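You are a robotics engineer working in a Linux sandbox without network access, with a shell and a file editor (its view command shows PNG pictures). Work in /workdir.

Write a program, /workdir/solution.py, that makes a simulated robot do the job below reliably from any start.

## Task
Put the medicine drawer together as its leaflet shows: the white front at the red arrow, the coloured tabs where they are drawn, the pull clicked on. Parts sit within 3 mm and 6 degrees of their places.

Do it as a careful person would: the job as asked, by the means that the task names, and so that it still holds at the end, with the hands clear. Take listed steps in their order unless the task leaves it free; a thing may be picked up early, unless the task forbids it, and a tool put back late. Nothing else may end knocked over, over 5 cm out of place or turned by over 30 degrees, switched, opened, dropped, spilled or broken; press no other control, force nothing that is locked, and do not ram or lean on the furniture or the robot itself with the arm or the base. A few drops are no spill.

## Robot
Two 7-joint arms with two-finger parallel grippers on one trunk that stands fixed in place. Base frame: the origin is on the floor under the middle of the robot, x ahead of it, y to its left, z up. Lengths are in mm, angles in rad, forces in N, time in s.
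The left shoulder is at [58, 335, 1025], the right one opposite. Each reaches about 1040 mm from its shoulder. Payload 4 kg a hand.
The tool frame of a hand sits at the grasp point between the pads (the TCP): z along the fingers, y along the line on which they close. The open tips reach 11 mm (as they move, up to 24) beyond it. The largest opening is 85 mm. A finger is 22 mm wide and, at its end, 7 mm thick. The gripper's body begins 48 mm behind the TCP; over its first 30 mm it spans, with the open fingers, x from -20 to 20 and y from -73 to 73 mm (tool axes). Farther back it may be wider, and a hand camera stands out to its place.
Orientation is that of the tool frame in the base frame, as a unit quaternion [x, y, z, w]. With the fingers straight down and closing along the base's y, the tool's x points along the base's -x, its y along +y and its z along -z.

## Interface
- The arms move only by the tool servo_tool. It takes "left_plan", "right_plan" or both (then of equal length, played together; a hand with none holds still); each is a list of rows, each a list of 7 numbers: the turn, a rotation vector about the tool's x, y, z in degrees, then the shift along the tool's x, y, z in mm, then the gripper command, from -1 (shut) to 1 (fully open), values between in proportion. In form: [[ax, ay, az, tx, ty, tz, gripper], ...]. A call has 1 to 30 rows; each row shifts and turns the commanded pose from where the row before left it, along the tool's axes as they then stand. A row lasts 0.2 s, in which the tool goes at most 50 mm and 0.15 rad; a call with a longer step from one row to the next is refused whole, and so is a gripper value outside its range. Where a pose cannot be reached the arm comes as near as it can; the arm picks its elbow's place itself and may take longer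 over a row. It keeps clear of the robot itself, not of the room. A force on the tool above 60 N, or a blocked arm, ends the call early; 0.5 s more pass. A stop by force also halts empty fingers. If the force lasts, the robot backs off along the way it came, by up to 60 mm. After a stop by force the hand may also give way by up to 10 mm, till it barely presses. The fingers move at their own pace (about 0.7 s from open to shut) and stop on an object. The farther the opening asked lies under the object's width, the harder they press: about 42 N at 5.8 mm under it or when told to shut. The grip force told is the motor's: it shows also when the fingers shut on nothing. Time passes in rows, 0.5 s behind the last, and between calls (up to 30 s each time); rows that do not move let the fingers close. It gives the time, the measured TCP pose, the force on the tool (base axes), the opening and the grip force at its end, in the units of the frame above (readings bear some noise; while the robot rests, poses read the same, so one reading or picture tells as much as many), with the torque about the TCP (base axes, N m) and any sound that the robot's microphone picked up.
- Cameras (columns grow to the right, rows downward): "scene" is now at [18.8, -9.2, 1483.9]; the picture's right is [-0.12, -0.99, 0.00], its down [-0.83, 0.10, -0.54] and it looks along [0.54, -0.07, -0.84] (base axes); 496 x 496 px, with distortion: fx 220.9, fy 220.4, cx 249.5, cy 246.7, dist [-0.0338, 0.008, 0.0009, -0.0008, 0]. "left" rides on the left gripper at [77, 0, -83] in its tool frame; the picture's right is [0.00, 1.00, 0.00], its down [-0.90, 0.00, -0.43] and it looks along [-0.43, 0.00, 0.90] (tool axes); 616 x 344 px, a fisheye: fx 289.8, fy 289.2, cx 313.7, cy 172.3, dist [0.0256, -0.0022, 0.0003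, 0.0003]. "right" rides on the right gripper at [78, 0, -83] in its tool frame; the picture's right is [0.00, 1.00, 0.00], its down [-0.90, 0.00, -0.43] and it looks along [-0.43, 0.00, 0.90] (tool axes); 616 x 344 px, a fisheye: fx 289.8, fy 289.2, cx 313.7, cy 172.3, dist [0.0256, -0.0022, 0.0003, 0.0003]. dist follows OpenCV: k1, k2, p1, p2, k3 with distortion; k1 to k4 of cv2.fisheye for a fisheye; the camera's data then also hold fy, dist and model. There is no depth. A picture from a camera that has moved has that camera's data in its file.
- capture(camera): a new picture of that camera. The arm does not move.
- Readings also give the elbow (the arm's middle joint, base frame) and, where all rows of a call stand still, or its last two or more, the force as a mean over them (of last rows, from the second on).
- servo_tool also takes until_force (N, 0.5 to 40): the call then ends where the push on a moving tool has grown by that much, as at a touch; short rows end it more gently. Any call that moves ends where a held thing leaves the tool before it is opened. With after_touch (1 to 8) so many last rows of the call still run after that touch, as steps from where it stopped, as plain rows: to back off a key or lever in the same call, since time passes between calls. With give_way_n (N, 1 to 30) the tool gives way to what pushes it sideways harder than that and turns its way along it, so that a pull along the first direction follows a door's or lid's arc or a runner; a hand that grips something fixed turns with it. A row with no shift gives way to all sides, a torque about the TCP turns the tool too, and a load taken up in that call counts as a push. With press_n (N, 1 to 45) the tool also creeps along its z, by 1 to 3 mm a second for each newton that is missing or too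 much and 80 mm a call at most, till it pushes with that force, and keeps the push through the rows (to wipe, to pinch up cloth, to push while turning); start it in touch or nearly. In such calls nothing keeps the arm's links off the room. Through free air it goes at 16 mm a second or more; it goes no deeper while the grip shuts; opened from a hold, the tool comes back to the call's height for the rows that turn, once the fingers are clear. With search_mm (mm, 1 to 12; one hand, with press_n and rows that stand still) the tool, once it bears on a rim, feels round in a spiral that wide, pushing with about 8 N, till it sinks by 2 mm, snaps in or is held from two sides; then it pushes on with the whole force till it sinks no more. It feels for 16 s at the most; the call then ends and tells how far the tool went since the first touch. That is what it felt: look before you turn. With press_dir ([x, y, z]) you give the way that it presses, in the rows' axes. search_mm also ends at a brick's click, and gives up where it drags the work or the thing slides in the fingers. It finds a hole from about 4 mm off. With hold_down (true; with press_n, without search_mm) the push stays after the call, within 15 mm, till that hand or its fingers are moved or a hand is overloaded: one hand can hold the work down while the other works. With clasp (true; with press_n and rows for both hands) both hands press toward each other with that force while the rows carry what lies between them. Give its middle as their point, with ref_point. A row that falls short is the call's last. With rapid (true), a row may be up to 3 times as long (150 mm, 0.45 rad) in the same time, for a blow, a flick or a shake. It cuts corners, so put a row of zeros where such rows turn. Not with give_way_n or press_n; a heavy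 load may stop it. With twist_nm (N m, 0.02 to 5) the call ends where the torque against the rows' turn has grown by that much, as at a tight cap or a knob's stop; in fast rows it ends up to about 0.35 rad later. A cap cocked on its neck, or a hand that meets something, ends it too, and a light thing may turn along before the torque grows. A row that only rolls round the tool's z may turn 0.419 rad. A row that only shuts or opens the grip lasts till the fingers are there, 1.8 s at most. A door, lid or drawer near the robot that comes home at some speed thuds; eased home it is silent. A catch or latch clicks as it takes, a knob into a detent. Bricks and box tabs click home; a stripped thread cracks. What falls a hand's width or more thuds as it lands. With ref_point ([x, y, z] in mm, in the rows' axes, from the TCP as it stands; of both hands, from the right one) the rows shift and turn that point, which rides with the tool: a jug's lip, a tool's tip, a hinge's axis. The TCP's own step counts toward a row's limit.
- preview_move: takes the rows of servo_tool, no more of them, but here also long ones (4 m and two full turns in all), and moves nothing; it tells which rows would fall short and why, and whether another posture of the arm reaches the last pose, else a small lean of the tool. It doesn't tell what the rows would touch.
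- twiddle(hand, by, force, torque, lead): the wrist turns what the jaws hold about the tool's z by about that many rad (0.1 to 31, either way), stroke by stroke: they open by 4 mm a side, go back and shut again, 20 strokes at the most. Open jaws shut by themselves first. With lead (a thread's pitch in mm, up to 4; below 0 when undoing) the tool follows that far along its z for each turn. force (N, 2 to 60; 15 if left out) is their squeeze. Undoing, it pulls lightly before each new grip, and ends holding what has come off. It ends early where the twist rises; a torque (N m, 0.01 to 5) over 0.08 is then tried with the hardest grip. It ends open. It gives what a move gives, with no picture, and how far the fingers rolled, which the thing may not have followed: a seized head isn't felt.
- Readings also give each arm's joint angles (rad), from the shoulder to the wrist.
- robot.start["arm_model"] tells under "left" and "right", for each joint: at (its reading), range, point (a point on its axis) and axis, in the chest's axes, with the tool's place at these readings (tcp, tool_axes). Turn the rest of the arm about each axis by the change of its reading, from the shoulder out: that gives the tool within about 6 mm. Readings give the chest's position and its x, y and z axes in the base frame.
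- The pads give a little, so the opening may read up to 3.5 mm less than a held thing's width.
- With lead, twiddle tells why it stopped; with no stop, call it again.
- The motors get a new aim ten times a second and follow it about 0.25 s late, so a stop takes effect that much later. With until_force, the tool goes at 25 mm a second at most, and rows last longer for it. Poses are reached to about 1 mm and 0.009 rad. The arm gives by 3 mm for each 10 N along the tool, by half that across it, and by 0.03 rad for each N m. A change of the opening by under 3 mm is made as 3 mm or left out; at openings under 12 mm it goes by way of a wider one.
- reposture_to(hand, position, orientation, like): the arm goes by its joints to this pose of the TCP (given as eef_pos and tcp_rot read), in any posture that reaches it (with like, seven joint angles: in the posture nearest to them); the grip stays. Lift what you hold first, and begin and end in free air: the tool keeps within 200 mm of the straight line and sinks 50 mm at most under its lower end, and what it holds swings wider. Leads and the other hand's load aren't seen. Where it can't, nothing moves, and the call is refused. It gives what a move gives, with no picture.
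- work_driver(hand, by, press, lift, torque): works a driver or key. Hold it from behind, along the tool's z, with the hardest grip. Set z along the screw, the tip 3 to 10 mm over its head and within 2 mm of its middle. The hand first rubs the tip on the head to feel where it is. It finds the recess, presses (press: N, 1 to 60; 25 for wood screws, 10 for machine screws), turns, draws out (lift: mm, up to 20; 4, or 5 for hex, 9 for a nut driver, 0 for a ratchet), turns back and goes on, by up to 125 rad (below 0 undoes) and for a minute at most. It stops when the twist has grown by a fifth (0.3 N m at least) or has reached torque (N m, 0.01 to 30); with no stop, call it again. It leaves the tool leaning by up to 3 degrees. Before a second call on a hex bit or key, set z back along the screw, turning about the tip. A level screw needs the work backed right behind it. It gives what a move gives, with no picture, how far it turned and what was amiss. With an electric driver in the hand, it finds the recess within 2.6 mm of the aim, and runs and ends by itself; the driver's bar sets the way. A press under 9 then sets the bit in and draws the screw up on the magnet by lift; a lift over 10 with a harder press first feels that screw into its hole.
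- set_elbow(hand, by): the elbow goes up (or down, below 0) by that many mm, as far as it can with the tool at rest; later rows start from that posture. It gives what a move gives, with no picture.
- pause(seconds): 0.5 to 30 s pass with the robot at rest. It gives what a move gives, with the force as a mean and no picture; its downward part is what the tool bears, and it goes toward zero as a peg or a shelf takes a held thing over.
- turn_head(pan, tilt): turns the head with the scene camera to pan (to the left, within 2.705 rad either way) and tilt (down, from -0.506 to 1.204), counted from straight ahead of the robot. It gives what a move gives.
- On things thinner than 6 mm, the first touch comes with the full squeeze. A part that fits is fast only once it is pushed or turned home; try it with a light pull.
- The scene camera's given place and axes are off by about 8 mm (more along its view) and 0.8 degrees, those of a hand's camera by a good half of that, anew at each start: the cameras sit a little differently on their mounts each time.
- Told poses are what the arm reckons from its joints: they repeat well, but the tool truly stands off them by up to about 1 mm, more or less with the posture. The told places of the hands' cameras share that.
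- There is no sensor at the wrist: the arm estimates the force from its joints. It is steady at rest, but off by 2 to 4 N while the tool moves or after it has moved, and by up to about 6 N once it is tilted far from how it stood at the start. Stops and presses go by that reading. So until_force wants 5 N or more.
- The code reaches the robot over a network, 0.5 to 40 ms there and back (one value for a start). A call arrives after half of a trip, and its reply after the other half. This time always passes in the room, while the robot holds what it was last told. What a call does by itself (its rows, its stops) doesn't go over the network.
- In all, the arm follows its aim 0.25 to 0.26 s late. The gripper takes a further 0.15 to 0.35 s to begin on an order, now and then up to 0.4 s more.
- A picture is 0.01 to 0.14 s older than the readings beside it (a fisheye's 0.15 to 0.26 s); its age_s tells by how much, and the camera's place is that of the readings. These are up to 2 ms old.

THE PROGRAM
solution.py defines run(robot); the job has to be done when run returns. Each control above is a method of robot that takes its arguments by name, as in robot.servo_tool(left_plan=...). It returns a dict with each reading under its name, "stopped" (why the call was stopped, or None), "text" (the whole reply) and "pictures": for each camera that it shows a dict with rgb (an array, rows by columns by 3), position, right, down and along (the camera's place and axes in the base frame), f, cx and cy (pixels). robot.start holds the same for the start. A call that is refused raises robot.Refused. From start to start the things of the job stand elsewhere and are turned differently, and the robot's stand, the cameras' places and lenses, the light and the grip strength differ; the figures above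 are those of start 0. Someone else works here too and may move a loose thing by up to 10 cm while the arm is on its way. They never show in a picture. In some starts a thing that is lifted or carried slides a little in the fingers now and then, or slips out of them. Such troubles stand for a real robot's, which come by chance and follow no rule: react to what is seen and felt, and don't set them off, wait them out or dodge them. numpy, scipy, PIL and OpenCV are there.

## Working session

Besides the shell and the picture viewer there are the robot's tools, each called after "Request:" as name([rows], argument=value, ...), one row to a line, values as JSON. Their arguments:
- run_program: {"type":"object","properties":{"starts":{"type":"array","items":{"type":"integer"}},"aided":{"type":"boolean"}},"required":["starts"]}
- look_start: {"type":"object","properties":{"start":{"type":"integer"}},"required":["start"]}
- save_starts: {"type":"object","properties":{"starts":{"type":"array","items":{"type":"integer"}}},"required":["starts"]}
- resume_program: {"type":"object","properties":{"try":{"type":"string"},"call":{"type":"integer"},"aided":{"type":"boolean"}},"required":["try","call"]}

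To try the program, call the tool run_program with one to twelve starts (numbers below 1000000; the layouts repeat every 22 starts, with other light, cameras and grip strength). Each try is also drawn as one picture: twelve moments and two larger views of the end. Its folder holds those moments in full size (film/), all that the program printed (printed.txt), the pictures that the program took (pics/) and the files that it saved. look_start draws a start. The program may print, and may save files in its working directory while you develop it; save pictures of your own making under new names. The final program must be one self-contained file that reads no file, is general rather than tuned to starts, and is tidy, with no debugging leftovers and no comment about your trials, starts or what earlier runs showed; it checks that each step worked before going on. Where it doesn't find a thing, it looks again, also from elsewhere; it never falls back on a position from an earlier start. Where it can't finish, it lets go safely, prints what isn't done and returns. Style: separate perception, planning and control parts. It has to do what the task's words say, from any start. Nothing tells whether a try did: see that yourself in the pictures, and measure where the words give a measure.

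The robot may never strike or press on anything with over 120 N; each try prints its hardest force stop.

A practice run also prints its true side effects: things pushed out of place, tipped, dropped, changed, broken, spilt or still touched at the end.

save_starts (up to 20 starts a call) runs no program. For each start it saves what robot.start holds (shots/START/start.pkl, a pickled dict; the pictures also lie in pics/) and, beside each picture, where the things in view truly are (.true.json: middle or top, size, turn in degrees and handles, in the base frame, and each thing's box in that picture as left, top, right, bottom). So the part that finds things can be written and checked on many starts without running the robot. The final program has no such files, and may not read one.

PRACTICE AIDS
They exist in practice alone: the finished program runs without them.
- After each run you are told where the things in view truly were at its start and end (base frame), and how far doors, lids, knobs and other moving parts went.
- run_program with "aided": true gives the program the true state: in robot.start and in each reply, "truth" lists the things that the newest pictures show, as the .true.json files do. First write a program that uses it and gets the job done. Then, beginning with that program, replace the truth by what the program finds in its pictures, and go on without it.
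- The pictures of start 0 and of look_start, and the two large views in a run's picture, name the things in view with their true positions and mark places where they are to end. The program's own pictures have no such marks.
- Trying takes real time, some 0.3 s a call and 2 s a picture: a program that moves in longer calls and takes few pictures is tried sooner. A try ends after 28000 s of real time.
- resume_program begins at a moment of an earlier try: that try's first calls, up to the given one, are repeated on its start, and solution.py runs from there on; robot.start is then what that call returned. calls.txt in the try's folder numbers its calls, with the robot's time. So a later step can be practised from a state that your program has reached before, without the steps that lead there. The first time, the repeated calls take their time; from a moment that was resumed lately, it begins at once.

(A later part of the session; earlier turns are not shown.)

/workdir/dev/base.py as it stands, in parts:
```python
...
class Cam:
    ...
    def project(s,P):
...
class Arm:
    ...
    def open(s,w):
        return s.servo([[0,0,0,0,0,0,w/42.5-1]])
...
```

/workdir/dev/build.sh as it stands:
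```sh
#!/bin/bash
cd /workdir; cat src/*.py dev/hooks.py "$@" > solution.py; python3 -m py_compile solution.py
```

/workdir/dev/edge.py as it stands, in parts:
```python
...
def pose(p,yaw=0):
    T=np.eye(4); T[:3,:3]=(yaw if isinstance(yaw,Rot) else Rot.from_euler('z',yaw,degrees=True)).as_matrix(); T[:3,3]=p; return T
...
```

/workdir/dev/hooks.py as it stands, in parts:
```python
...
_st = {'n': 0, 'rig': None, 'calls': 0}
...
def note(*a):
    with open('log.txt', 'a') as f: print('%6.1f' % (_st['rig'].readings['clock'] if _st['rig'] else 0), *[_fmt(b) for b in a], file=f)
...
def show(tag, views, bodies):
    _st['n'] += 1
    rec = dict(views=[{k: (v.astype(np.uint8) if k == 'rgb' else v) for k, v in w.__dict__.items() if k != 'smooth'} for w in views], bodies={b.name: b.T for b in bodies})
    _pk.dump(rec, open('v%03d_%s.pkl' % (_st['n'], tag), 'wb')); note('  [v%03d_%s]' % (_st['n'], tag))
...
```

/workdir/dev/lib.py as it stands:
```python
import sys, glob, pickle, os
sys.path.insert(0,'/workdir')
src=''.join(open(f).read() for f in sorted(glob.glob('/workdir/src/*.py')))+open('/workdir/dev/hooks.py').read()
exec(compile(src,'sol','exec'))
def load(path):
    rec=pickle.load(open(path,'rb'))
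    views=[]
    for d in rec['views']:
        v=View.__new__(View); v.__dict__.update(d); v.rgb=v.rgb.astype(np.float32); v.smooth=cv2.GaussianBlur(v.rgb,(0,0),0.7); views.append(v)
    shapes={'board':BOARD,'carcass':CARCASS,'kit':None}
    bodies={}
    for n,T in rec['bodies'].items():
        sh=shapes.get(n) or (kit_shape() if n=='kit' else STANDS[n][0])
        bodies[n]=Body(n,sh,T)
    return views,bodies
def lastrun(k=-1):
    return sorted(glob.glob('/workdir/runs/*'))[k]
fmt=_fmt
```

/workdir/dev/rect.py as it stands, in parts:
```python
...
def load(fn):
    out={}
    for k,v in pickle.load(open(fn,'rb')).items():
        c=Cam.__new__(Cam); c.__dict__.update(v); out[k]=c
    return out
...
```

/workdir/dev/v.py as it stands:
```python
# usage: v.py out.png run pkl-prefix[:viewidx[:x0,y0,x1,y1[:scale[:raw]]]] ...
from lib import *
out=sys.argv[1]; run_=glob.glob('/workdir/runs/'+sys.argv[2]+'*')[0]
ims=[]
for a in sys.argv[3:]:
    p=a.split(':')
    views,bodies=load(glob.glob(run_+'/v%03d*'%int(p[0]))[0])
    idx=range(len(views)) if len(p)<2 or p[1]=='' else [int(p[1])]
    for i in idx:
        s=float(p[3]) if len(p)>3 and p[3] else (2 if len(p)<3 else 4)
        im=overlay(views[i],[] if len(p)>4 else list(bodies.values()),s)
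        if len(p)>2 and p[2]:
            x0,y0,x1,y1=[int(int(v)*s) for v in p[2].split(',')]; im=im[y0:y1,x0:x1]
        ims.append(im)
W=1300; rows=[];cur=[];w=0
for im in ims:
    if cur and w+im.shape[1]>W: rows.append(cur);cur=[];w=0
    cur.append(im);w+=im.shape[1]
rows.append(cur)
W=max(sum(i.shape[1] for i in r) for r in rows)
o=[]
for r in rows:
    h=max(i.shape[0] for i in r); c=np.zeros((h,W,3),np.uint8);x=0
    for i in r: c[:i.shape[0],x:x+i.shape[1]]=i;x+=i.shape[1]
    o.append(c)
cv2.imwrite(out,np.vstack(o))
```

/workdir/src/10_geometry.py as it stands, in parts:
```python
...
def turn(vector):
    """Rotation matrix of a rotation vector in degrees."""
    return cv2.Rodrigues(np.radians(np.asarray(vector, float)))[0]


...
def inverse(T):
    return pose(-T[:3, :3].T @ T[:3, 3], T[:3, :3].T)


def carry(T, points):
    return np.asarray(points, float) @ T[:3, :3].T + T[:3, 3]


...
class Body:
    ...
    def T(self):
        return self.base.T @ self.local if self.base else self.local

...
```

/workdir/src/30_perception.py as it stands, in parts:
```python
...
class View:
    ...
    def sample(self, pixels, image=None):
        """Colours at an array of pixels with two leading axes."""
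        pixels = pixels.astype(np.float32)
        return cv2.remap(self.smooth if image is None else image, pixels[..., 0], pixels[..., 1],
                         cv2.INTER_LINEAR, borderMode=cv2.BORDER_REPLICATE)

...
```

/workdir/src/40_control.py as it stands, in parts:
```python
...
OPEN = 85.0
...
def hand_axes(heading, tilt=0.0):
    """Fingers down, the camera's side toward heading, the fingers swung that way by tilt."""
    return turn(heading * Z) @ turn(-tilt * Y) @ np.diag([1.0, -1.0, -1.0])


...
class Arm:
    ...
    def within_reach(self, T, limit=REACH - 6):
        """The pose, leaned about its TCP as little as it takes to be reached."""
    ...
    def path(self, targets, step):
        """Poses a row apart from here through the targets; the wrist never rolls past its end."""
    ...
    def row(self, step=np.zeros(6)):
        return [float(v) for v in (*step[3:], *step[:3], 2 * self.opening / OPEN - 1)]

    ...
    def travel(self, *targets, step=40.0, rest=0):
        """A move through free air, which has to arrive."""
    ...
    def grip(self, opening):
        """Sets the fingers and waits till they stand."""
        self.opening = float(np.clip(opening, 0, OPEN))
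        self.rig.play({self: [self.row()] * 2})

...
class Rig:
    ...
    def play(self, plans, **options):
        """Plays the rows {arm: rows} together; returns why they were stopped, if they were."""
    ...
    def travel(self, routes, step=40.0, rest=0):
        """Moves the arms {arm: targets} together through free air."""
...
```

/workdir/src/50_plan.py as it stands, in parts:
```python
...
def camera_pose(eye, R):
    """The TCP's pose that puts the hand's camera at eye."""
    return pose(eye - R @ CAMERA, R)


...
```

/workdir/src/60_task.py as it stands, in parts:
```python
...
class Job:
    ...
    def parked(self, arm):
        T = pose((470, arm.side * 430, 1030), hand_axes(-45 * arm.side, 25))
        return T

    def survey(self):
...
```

View /tmp/a.png

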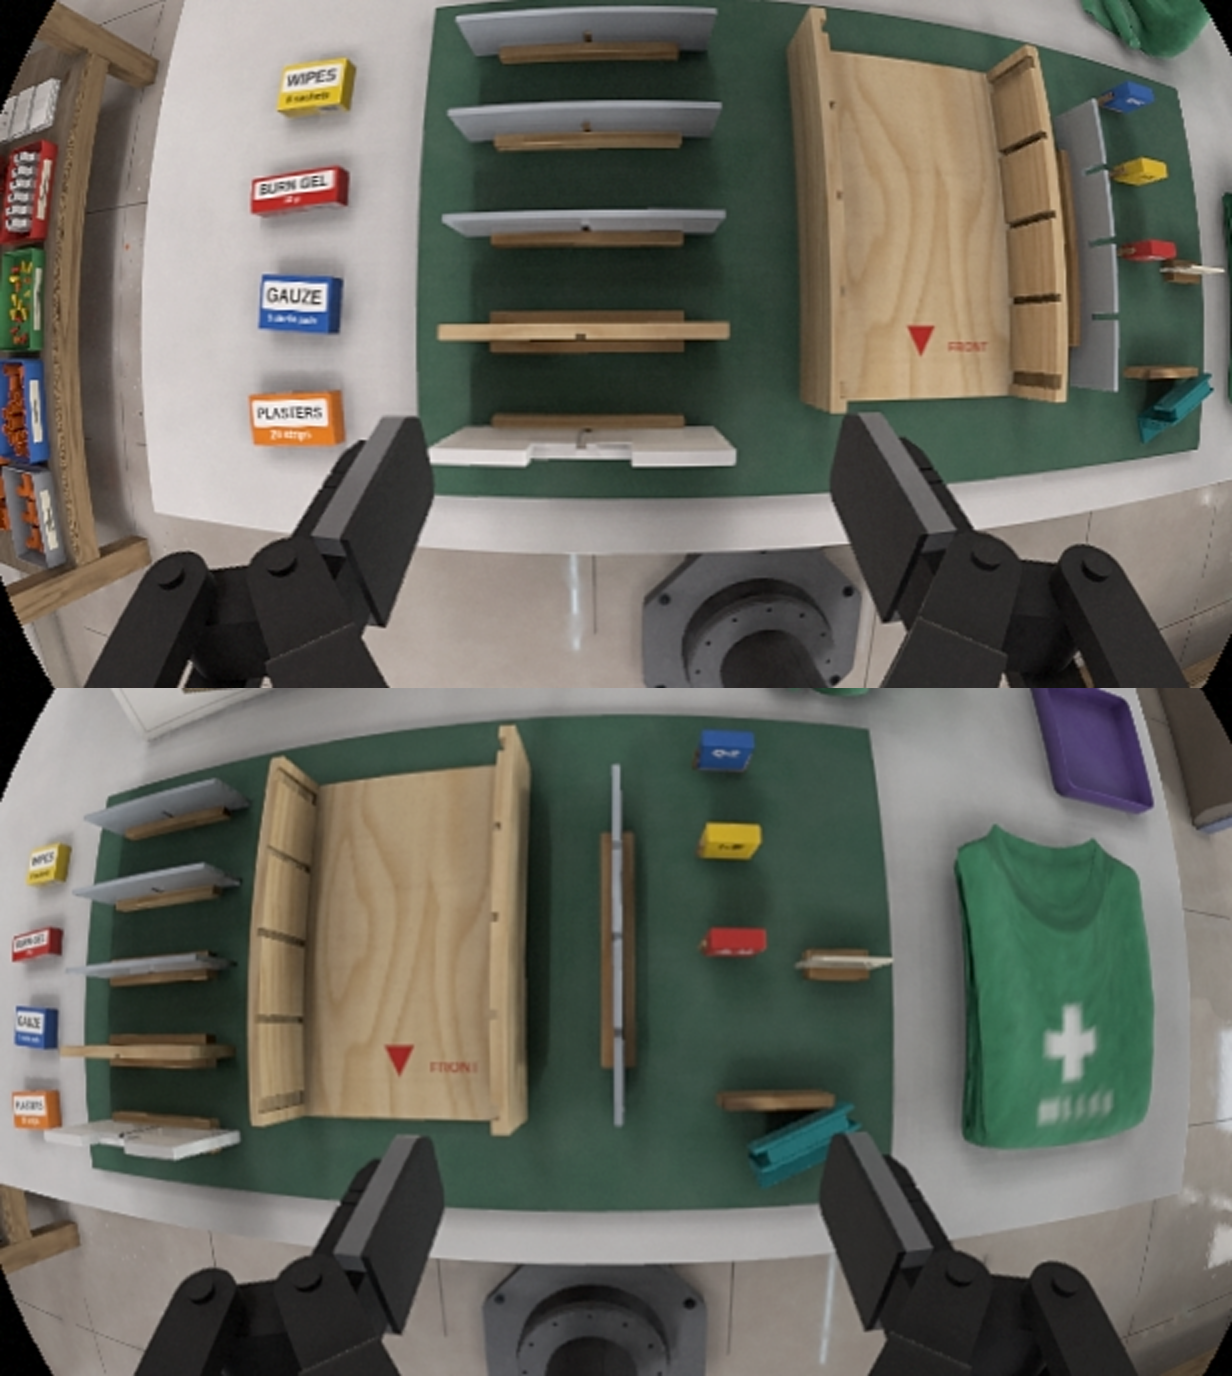

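```bash
cd /workdir/dev; python3 v.py /tmp/a.png 016_start8 12:0::1:r 13:0::1:r 27:1::1:r 28:1::1:r; python3 v.py /tmp/b.png 016_start3 36:1::1:r 37:1::1:r; ls ../runs/016_start2 | grep lost; ls ../runs/016_start6 | grep lost; cat ../runs/016_start8/log.txt | sed -n 1,200p | cut -c1-220 | grep -n -i -E "drop|trouble|PICK|carry|heard"
```

```text
v013_lost.pkl
v014_lost.pkl
v030_lost.pkl
v031_lost.pkl
v035_lost.pkl
v036_lost.pkl
9:  22.8   [v002_pick]
10:  22.8 PICK back 1.00 [-0.07 -0.01 0.02 -0.01 -0.09 -0.07] [0.60 0.55 -0.13]
13:  29.3 carry from [620.50 249.90 823.90] to [790.08 44.81 866.46]
22:  49.5   [v005_pick]
23:  49.5 PICK front 0.92 [0.00 -0.06 -0.00 0.00 -0.32 0.00] [0.77 0.26 -0.43]
26:  55.9 carry from [560.00 225.50 826.70] to [590.87 20.22 869.46]
35:  76.9   [v008_pick]
36:  76.9 PICK long divider 1.00 [-0.00 0.08 0.00 0.00 -0.04 0.03] [-0.56 -0.03 0.28]
39:  83.5 carry from [694.60 -115.70 821.50] to [705.67 19.92 863.46]
48: 105.7   [v011_pick]
49: 105.7 PICK near short divider 0.80 [0.01 0.19 0.01 -0.00 0.03 -0.02] [0.14 0.10 0.31]
52: 112.2 carry from [680.10 258.10 822.60] to [740.21 52.23 863.46]
54: 114.8 DROP at [[713.30 146.10 887.90] [518.80 -319.30 984.70]]
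55: 114.8 TROUBLE the part slipped out of the fingers
58: 127.3   [v014_pick]
59: 127.3 PICK middle short divider 0.69 [-0.01 0.89 0.00 -0.00 0.13 0.03] [-0.01 0.33 0.33]
62: 133.8 carry from [740.40 258.10 821.60] to [690.21 52.35 863.46]
71: 153.8   [v017_pick]
72: 153.8 PICK far short divider 0.91 [-0.02 0.03 -0.00 -0.00 0.07 -0.06] [0.20 -0.11 0.58]
75: 160.5 carry from [798.10 256.70 822.40] to [640.62 52.34 863.46]
84: 180.1   [v020_pick]
85: 180.1 PICK red tab 0.65 [0.04 -0.55 -0.01 -0.01 0.71 0.02] [-0.44 0.27 1.14]
88: 186.6 carry from [680.50 -189.80 820.40] to [641.44 46.21 848.65]
97: 203.7   [v023_pick]
98: 203.7 PICK yellow tab 0.81 [0.05 -0.49 -0.01 -0.00 0.74 0.02] [-0.40 0.29 1.12]
101: 210.2 carry from [740.50 -190.60 820.80] to [690.50 -25.63 849.03]
110: 226.7   [v026_pick]
111: 226.7 PICK pull 0.47 [0.23 -0.29 -0.03 -0.02 -1.49 0.19] [0.17 0.06 0.06]
112: 226.7 TROUBLE the pull is not in its stand
```

View /tmp/a.png

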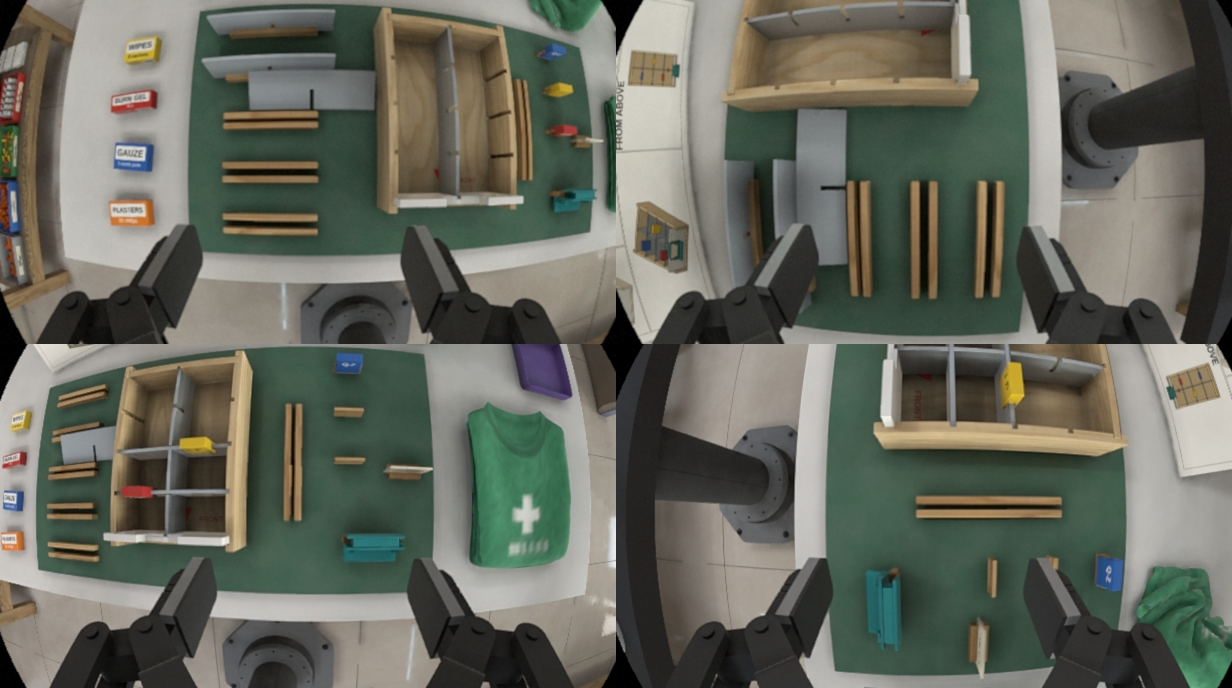

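View /tmp/b.png

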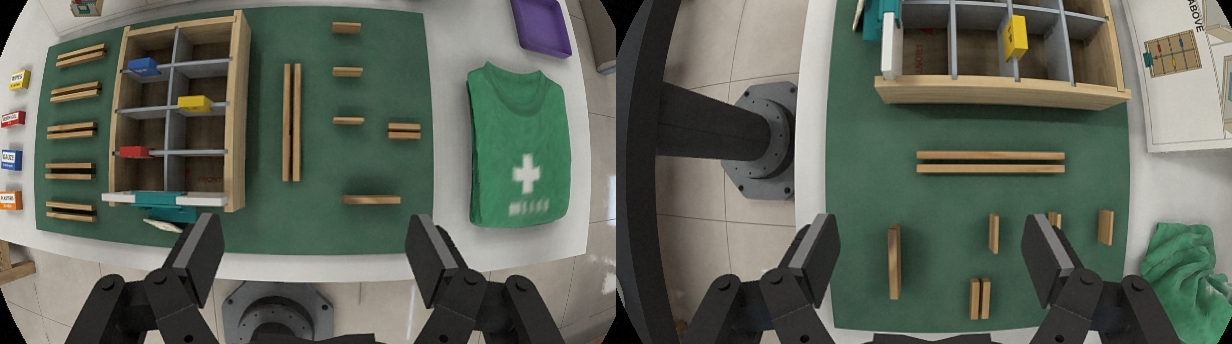

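```bash
cd /workdir; cat > dev/x1.py <<'EOF'

def _run(robot):
    job = Job(robot); rig = job.rig; L, R = rig.left, rig.right
    job.survey()
    K = job.board.T
    rig.travel({a: [job.parked(a)] for a in rig.arms})
    for heading in (90, 0):
        TL = pose((540, 60, 960), turn(-45 * X) @ hand_axes(heading))
        Rr = hand_axes(-90, -19.5)
        look = Rr @ np.array([-0.43, 0, 0.9])
        TR = camera_pose(carry(TL, (0, 0, -35)) - (175 if heading else 215) * look, Rr)
        R.opening = OPEN
        rig.travel({L: [TL]}); rig.travel({R: [TR]}, rest=2)
        for w in ((85, 46, 12) if heading else (46,)):
            L.grip(w); rig.play({L: [L.row()] * 3})
            v = rig.look(R); show("hand", [v], job.bodies); note(L.width)
            _pk.dump((L.T, L.width), open('h%03d.pkl' % _st['n'], 'wb'))
        rig.travel({R: [job.parked(R)]})
    L.opening = OPEN
    rig.travel({a: [job.parked(a)] for a in rig.arms})
    p = job.parts["name plate"].middle
    for tilt in (55, -10):
        Rr = hand_axes(0, tilt); look = Rr @ np.array([-0.43, 0, 0.9])
        rig.travel({R: [R.within_reach(camera_pose(p - 190 * look, Rr))]}, rest=2)
        show("plate", [rig.look(R)], job.bodies)
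    rig.travel({a: [job.parked(a)] for a in rig.arms})
    rig.travel({L: [pose((720, 180, 950), hand_axes(0, 75))]}, rest=2)
    show("leaflet", [rig.look(L)], job.bodies)
    show("head", [rig.look()], job.bodies)
EOF
dev/build.sh dev/x1.py; python3 -c "
import json
for t in json.load(open('shots/4/pics/000_scene.true.json')) if __import__('os').path.exists('shots/4/pics/000_scene.true.json') else []: print(t)
"; ls shots/4 shots/4/*
```

```text
time_s
things
shots/4/start.pkl

shots/4:
pics
start.pkl

shots/4/pics:
000_left.json
000_left.png
000_left.true.json
000_right.json
000_right.png
000_right.true.json
000_scene.json
000_scene.png
000_scene.true.json
```

Request:
run_program(starts=[0])

```text
start 0: the program ran to its end; ended at 81 s after 38 calls; force stops 0; side effects: none; picture: runs/019_start0/film.png
truly, at the start (base frame, mm): drawer front middle [560.0, 225.0, 786.0], turned -90.0 degrees; drawer back middle [620.0, 225.0, 776.0], turned 90.0 degrees; long divider middle [680.0, -115.0, 774.0], turned 0.0 degrees; short divider middle [680.0, 225.0, 774.0], turned -90.0 degrees; red index tab middle [680.0, -180.0, 775.0], turned -90.0 degrees; short divider middle [800.0, 225.0, 774.0], turned -90.0 degrees; yellow index tab middle [740.0, -180.0, 775.0], turned -90.0 degrees; short divider middle [740.0, 225.0, 774.0], turned -90.0 degrees; blue index tab middle [800.0, -180.0, 775.0], turned -90.0 degrees; name plate middle [670.0, -248.0, 769.0], turned -90.0 degrees; teal pull middle [580.0, -205.0, 779.0], turned -90.0 degrees; plaster pack middle [565.0, 420.0, 748.0], turned -87.0 degrees; gauze pack middle [640.0, 415.0, 748.0], turned -94.0 degrees; ointment pack middle [715.0, 420.0, 748.0], turned -88.0 degrees
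truly, at the end (base frame, mm): drawer front middle [560.0, 225.0, 786.0], turned -90.0 degrees; drawer back middle [620.0, 225.0, 776.0], turned 90.0 degrees; long divider middle [680.0, -115.0, 774.0], turned 0.0 degrees; short divider middle [680.0, 225.0, 774.0], turned -90.0 degrees; red index tab middle [680.0, -180.0, 775.0], turned -90.0 degrees; short divider middle [800.0, 225.0, 774.0], turned -90.0 degrees; yellow index tab middle [740.0, -180.0, 775.0], turned -90.0 degrees; short divider middle [740.0, 225.0, 774.0], turned -90.0 degrees; blue index tab middle [800.0, -180.0, 775.0], turned -90.0 degrees; name plate middle [670.0, -248.0, 769.0], turned -90.0 degrees; teal pull middle [580.0, -205.0, 779.0], turned -90.0 degrees; medicine drawer carcass middle [690.0, 20.0, 778.0], turned -90.0 degrees; drawer parts board middle [680.0, 20.0, 760.0], turned -90.0 degrees; medicine drawer leaflet middle [964.0, 188.0, 873.0], turned -88.0 degrees; ointment pack middle [715.0, 420.0, 748.0], turned -88.0 degrees; wipe pack middle [790.0, 415.0, 748.0], turned -92.0 degrees
```

```bash
cd /workdir/dev; cat > t3.py <<'EOF'
from lib import *
ims=[]
for n in (2,3,4,5):
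    views,b=load(glob.glob('../runs/019_start0/v%03d*'%n)[0]); T,w=pickle.load(open('../runs/019_start0/h%03d.pkl'%n,'rb'))
    v=views[0]; s=3
    us=np.arange(-85,85,1/s); zs=np.arange(-130,35,1/s)
    U,Zz=np.meshgrid(us,zs)
    side=np.sign(carry(inverse(T),v.T[:3,3]))
    P=np.stack([U*0+side[0]*11,U,Zz],-1) if n<5 else np.stack([U,U*0+side[1]*(w/2+8),Zz],-1)
    im=v.sample(v.project(carry(T,P)),v.rgb); im=np.ascontiguousarray(np.clip((im[...,::-1]/255)**0.55*255,0,255).astype(np.uint8))
    for u in range(-80,81,20):
        cv2.line(im,((u+85)*s,0),((u+85)*s,im.shape[0]),(0,200,255),1); cv2.putText(im,str(u),((u+85)*s+2,12),0,0.4,(0,0,255))
    for z in range(-120,31,20):
        cv2.line(im,(0,(z+130)*s),(im.shape[1],(z+130)*s),(0,200,255),1); cv2.putText(im,str(z),(0,(z+130)*s-2),0,0.4,(0,0,255))
    print(w,carry(inverse(T),v.T[:3,3])); ims.append(im)
cv2.imwrite('/tmp/a.png',np.vstack([np.hstack(ims[:2]),np.hstack(ims[2:])]))
EOF
python3 t3.py; python3 v.py /tmp/b.png 019 6:0:230,110,390,230:4:r 7:0:230,110,390,230:4:r 8:0::2:r; python3 -c "
import json
for t in json.load(open('../shots/4/pics/000_scene.true.json'))['things']: print({k:v for k,v in t.items() if k!='box'})
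" | cut -c1-200
```

```text
85.3 [-177.83    4.24  -43.11]
46.2 [-177.83    4.24  -43.11]
12.2 [-177.83    4.34  -43.11]
46.2 [  0.47 217.11 -40.5 ]
{'name': 'drawer front', 'centre': [560.0, 225.0, 786.0], 'size': [147.0, 8.0, 70.0], 'yaw': -90.0, 'tilt': 0, 'foot_top_z': [751.0, 821.0]}
{'name': 'drawer back', 'centre': [620.0, 225.0, 776.0], 'size': [147.0, 8.0, 50.0], 'yaw': 90.0, 'tilt': 0, 'foot_top_z': [751.0, 801.0]}
{'name': 'long divider', 'centre': [680.0, -115.0, 774.0], 'size': [197.0, 4.0, 46.0], 'yaw': 0.0, 'tilt': 0, 'foot_top_z': [751.0, 797.0]}
{'name': 'short divider', 'centre': [680.0, 225.0, 774.0], 'size': [147.0, 4.0, 46.0], 'yaw': -90.0, 'tilt': 0, 'foot_top_z': [751.0, 797.0]}
{'name': 'red index tab', 'centre': [680.0, -180.0, 775.0], 'size': [30.0, 11.0, 32.0], 'yaw': -90.0, 'tilt': 0, 'foot_top_z': [759.0, 791.0]}
{'name': 'short divider', 'centre': [800.0, 225.0, 774.0], 'size': [147.0, 4.0, 46.0], 'yaw': -90.0, 'tilt': 0, 'foot_top_z': [751.0, 797.0]}
{'name': 'yellow index tab', 'centre': [740.0, -180.0, 775.0], 'size': [30.0, 11.0, 32.0], 'yaw': -90.0, 'tilt': 0, 'foot_top_z': [759.0, 791.0]}
{'name': 'short divider', 'centre': [740.0, 225.0, 774.0], 'size': [147.0, 4.0, 46.0], 'yaw': -90.0, 'tilt': 0, 'foot_top_z': [751.0, 797.0]}
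{'name': 'blue index tab', 'centre': [800.0, -180.0, 775.0], 'size': [30.0, 11.0, 32.0], 'yaw': -90.0, 'tilt': 0, 'foot_top_z': [759.0, 791.0]}
{'name': 'name plate', 'centre': [670.0, -248.0, 769.0], 'size': [50.0, 2.0, 36.0], 'yaw': -90.0, 'tilt': 0, 'foot_top_z': [751.0, 787.0]}
{'name': 'teal pull', 'centre': [549.0, -202.0, 771.0], 'size': [62.0, 35.0, 40.0], 'yaw': -46.0, 'tilt': 0, 'foot_top_z': [751.0, 791.0]}
{'name': 'folded green t-shirt', 'centre': [661.0, -425.0, 771.0], 'size': [189.0, 229.0, 21.0], 'yaw': -89.0, 'tilt': 0, 'foot_top_z': [761.0, 782.0]}
{'name': 'folded green t-shirt', 'centre': [660.0, -434.0, 750.0], 'size': [189.0, 229.0, 21.0], 'yaw': -91.0, 'tilt': 0, 'foot_top_z': [738.0, 762.0]}
{'name': 'medicine drawer carcass', 'centre': [690.0, 20.0, 778.0], 'size': [158.0, 224.0, 55.0], 'yaw': -90.0, 'tilt': 0, 'foot_top_z': [751.0, 806.0]}
{'name': 'drawer parts board', 'centre': [680.0, 20.0, 760.0], 'size': [620.0, 320.0, 41.0], 'yaw': -90.0, 'tilt': 0, 'foot_top_z': [740.0, 781.0]}
{'name': 'plaster pack', 'centre': [565.0, 420.0, 748.0], 'size': [66.0, 34.0, 17.0], 'yaw': -87.0, 'tilt': 0, 'foot_top_z': [740.0, 757.0]}
```

View /tmp/a.png

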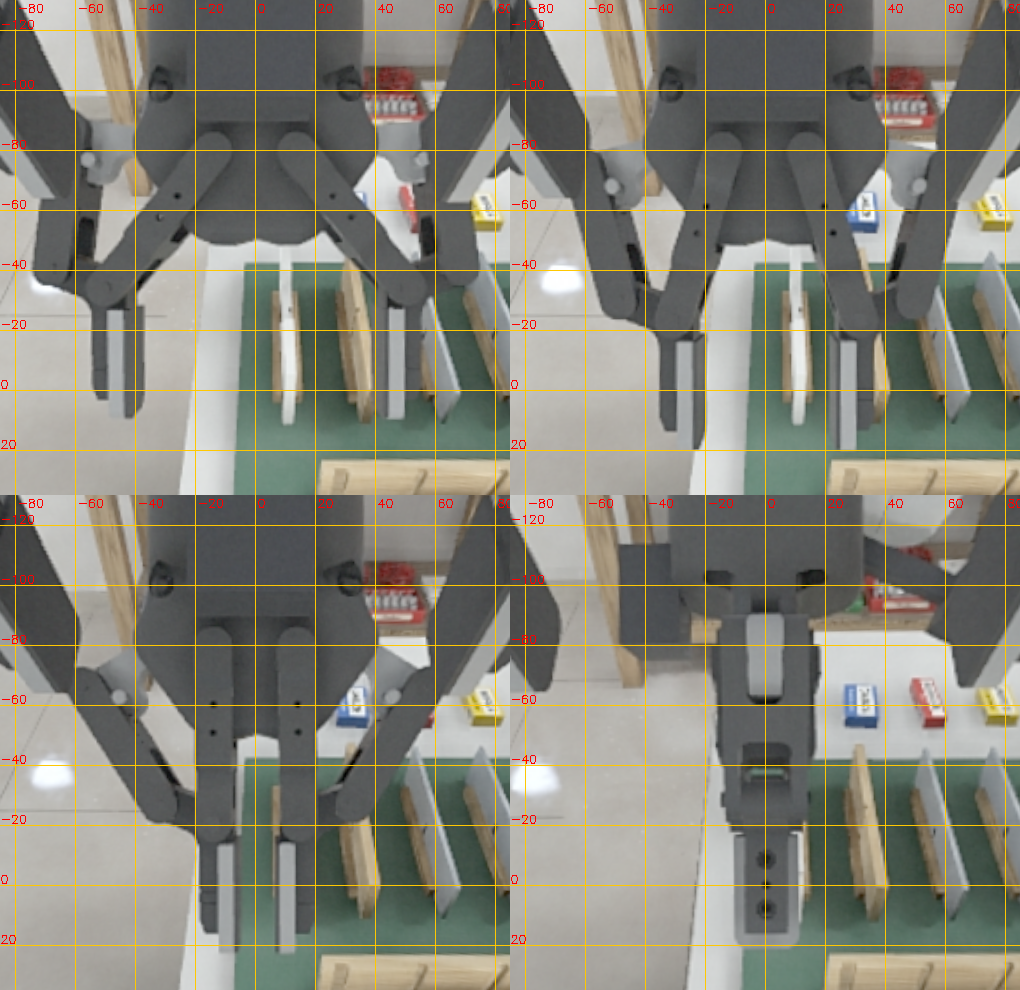

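View /tmp/b.png

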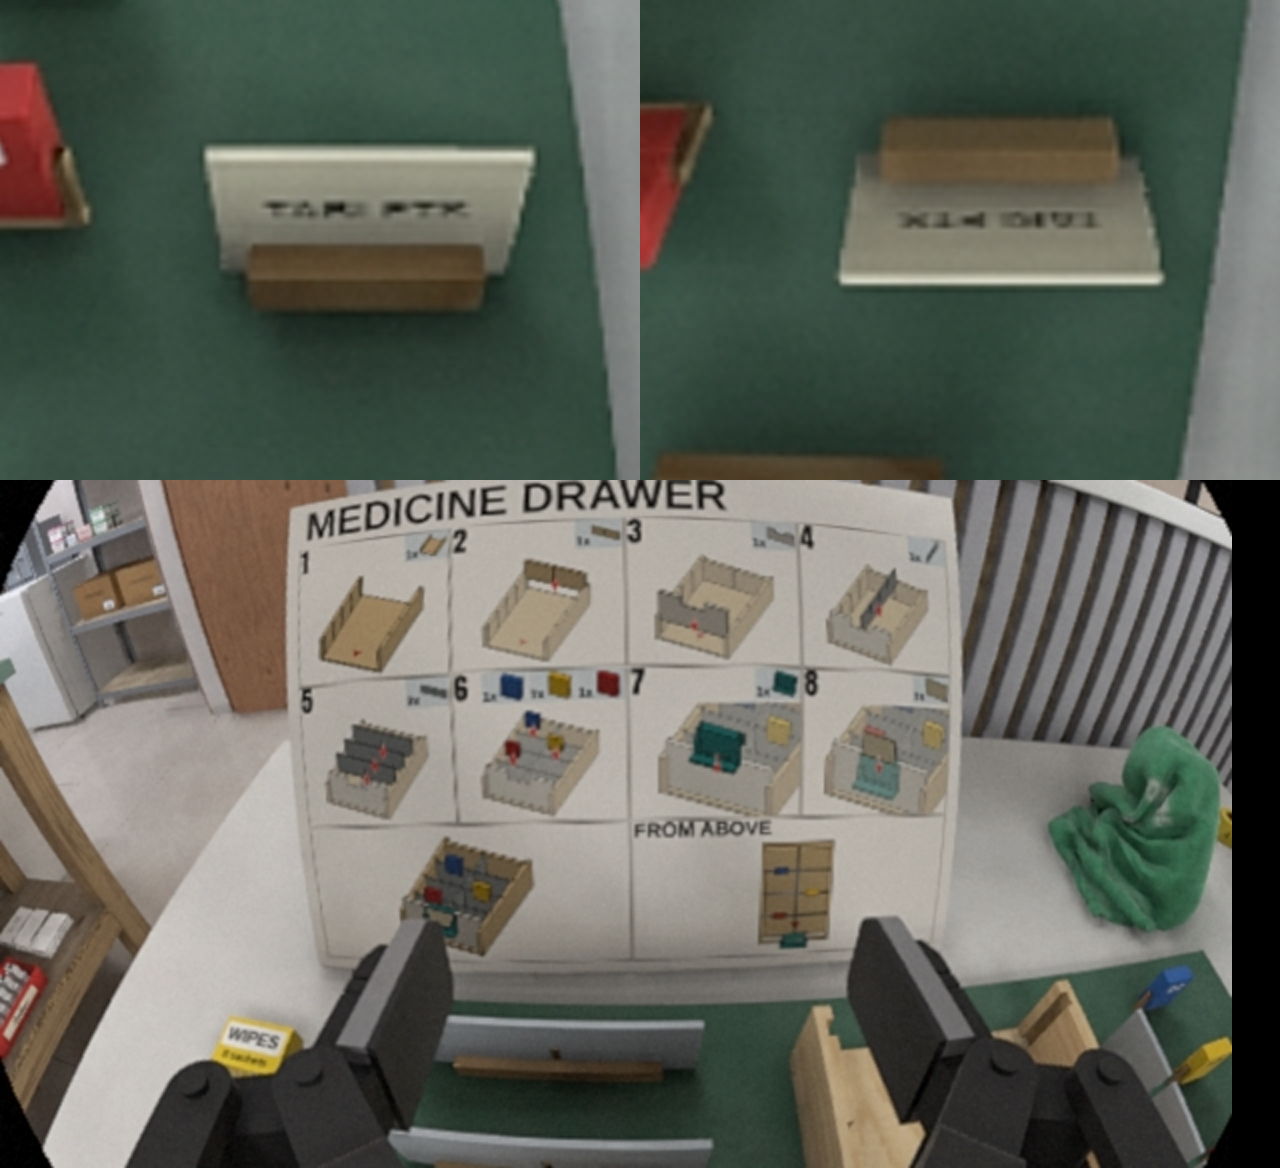

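```bash
cd /workdir/dev; python3 v.py /tmp/b.png 019 5:0::2:r 9:0:150,120,400,300:4:r
```

```text
(no output)
```

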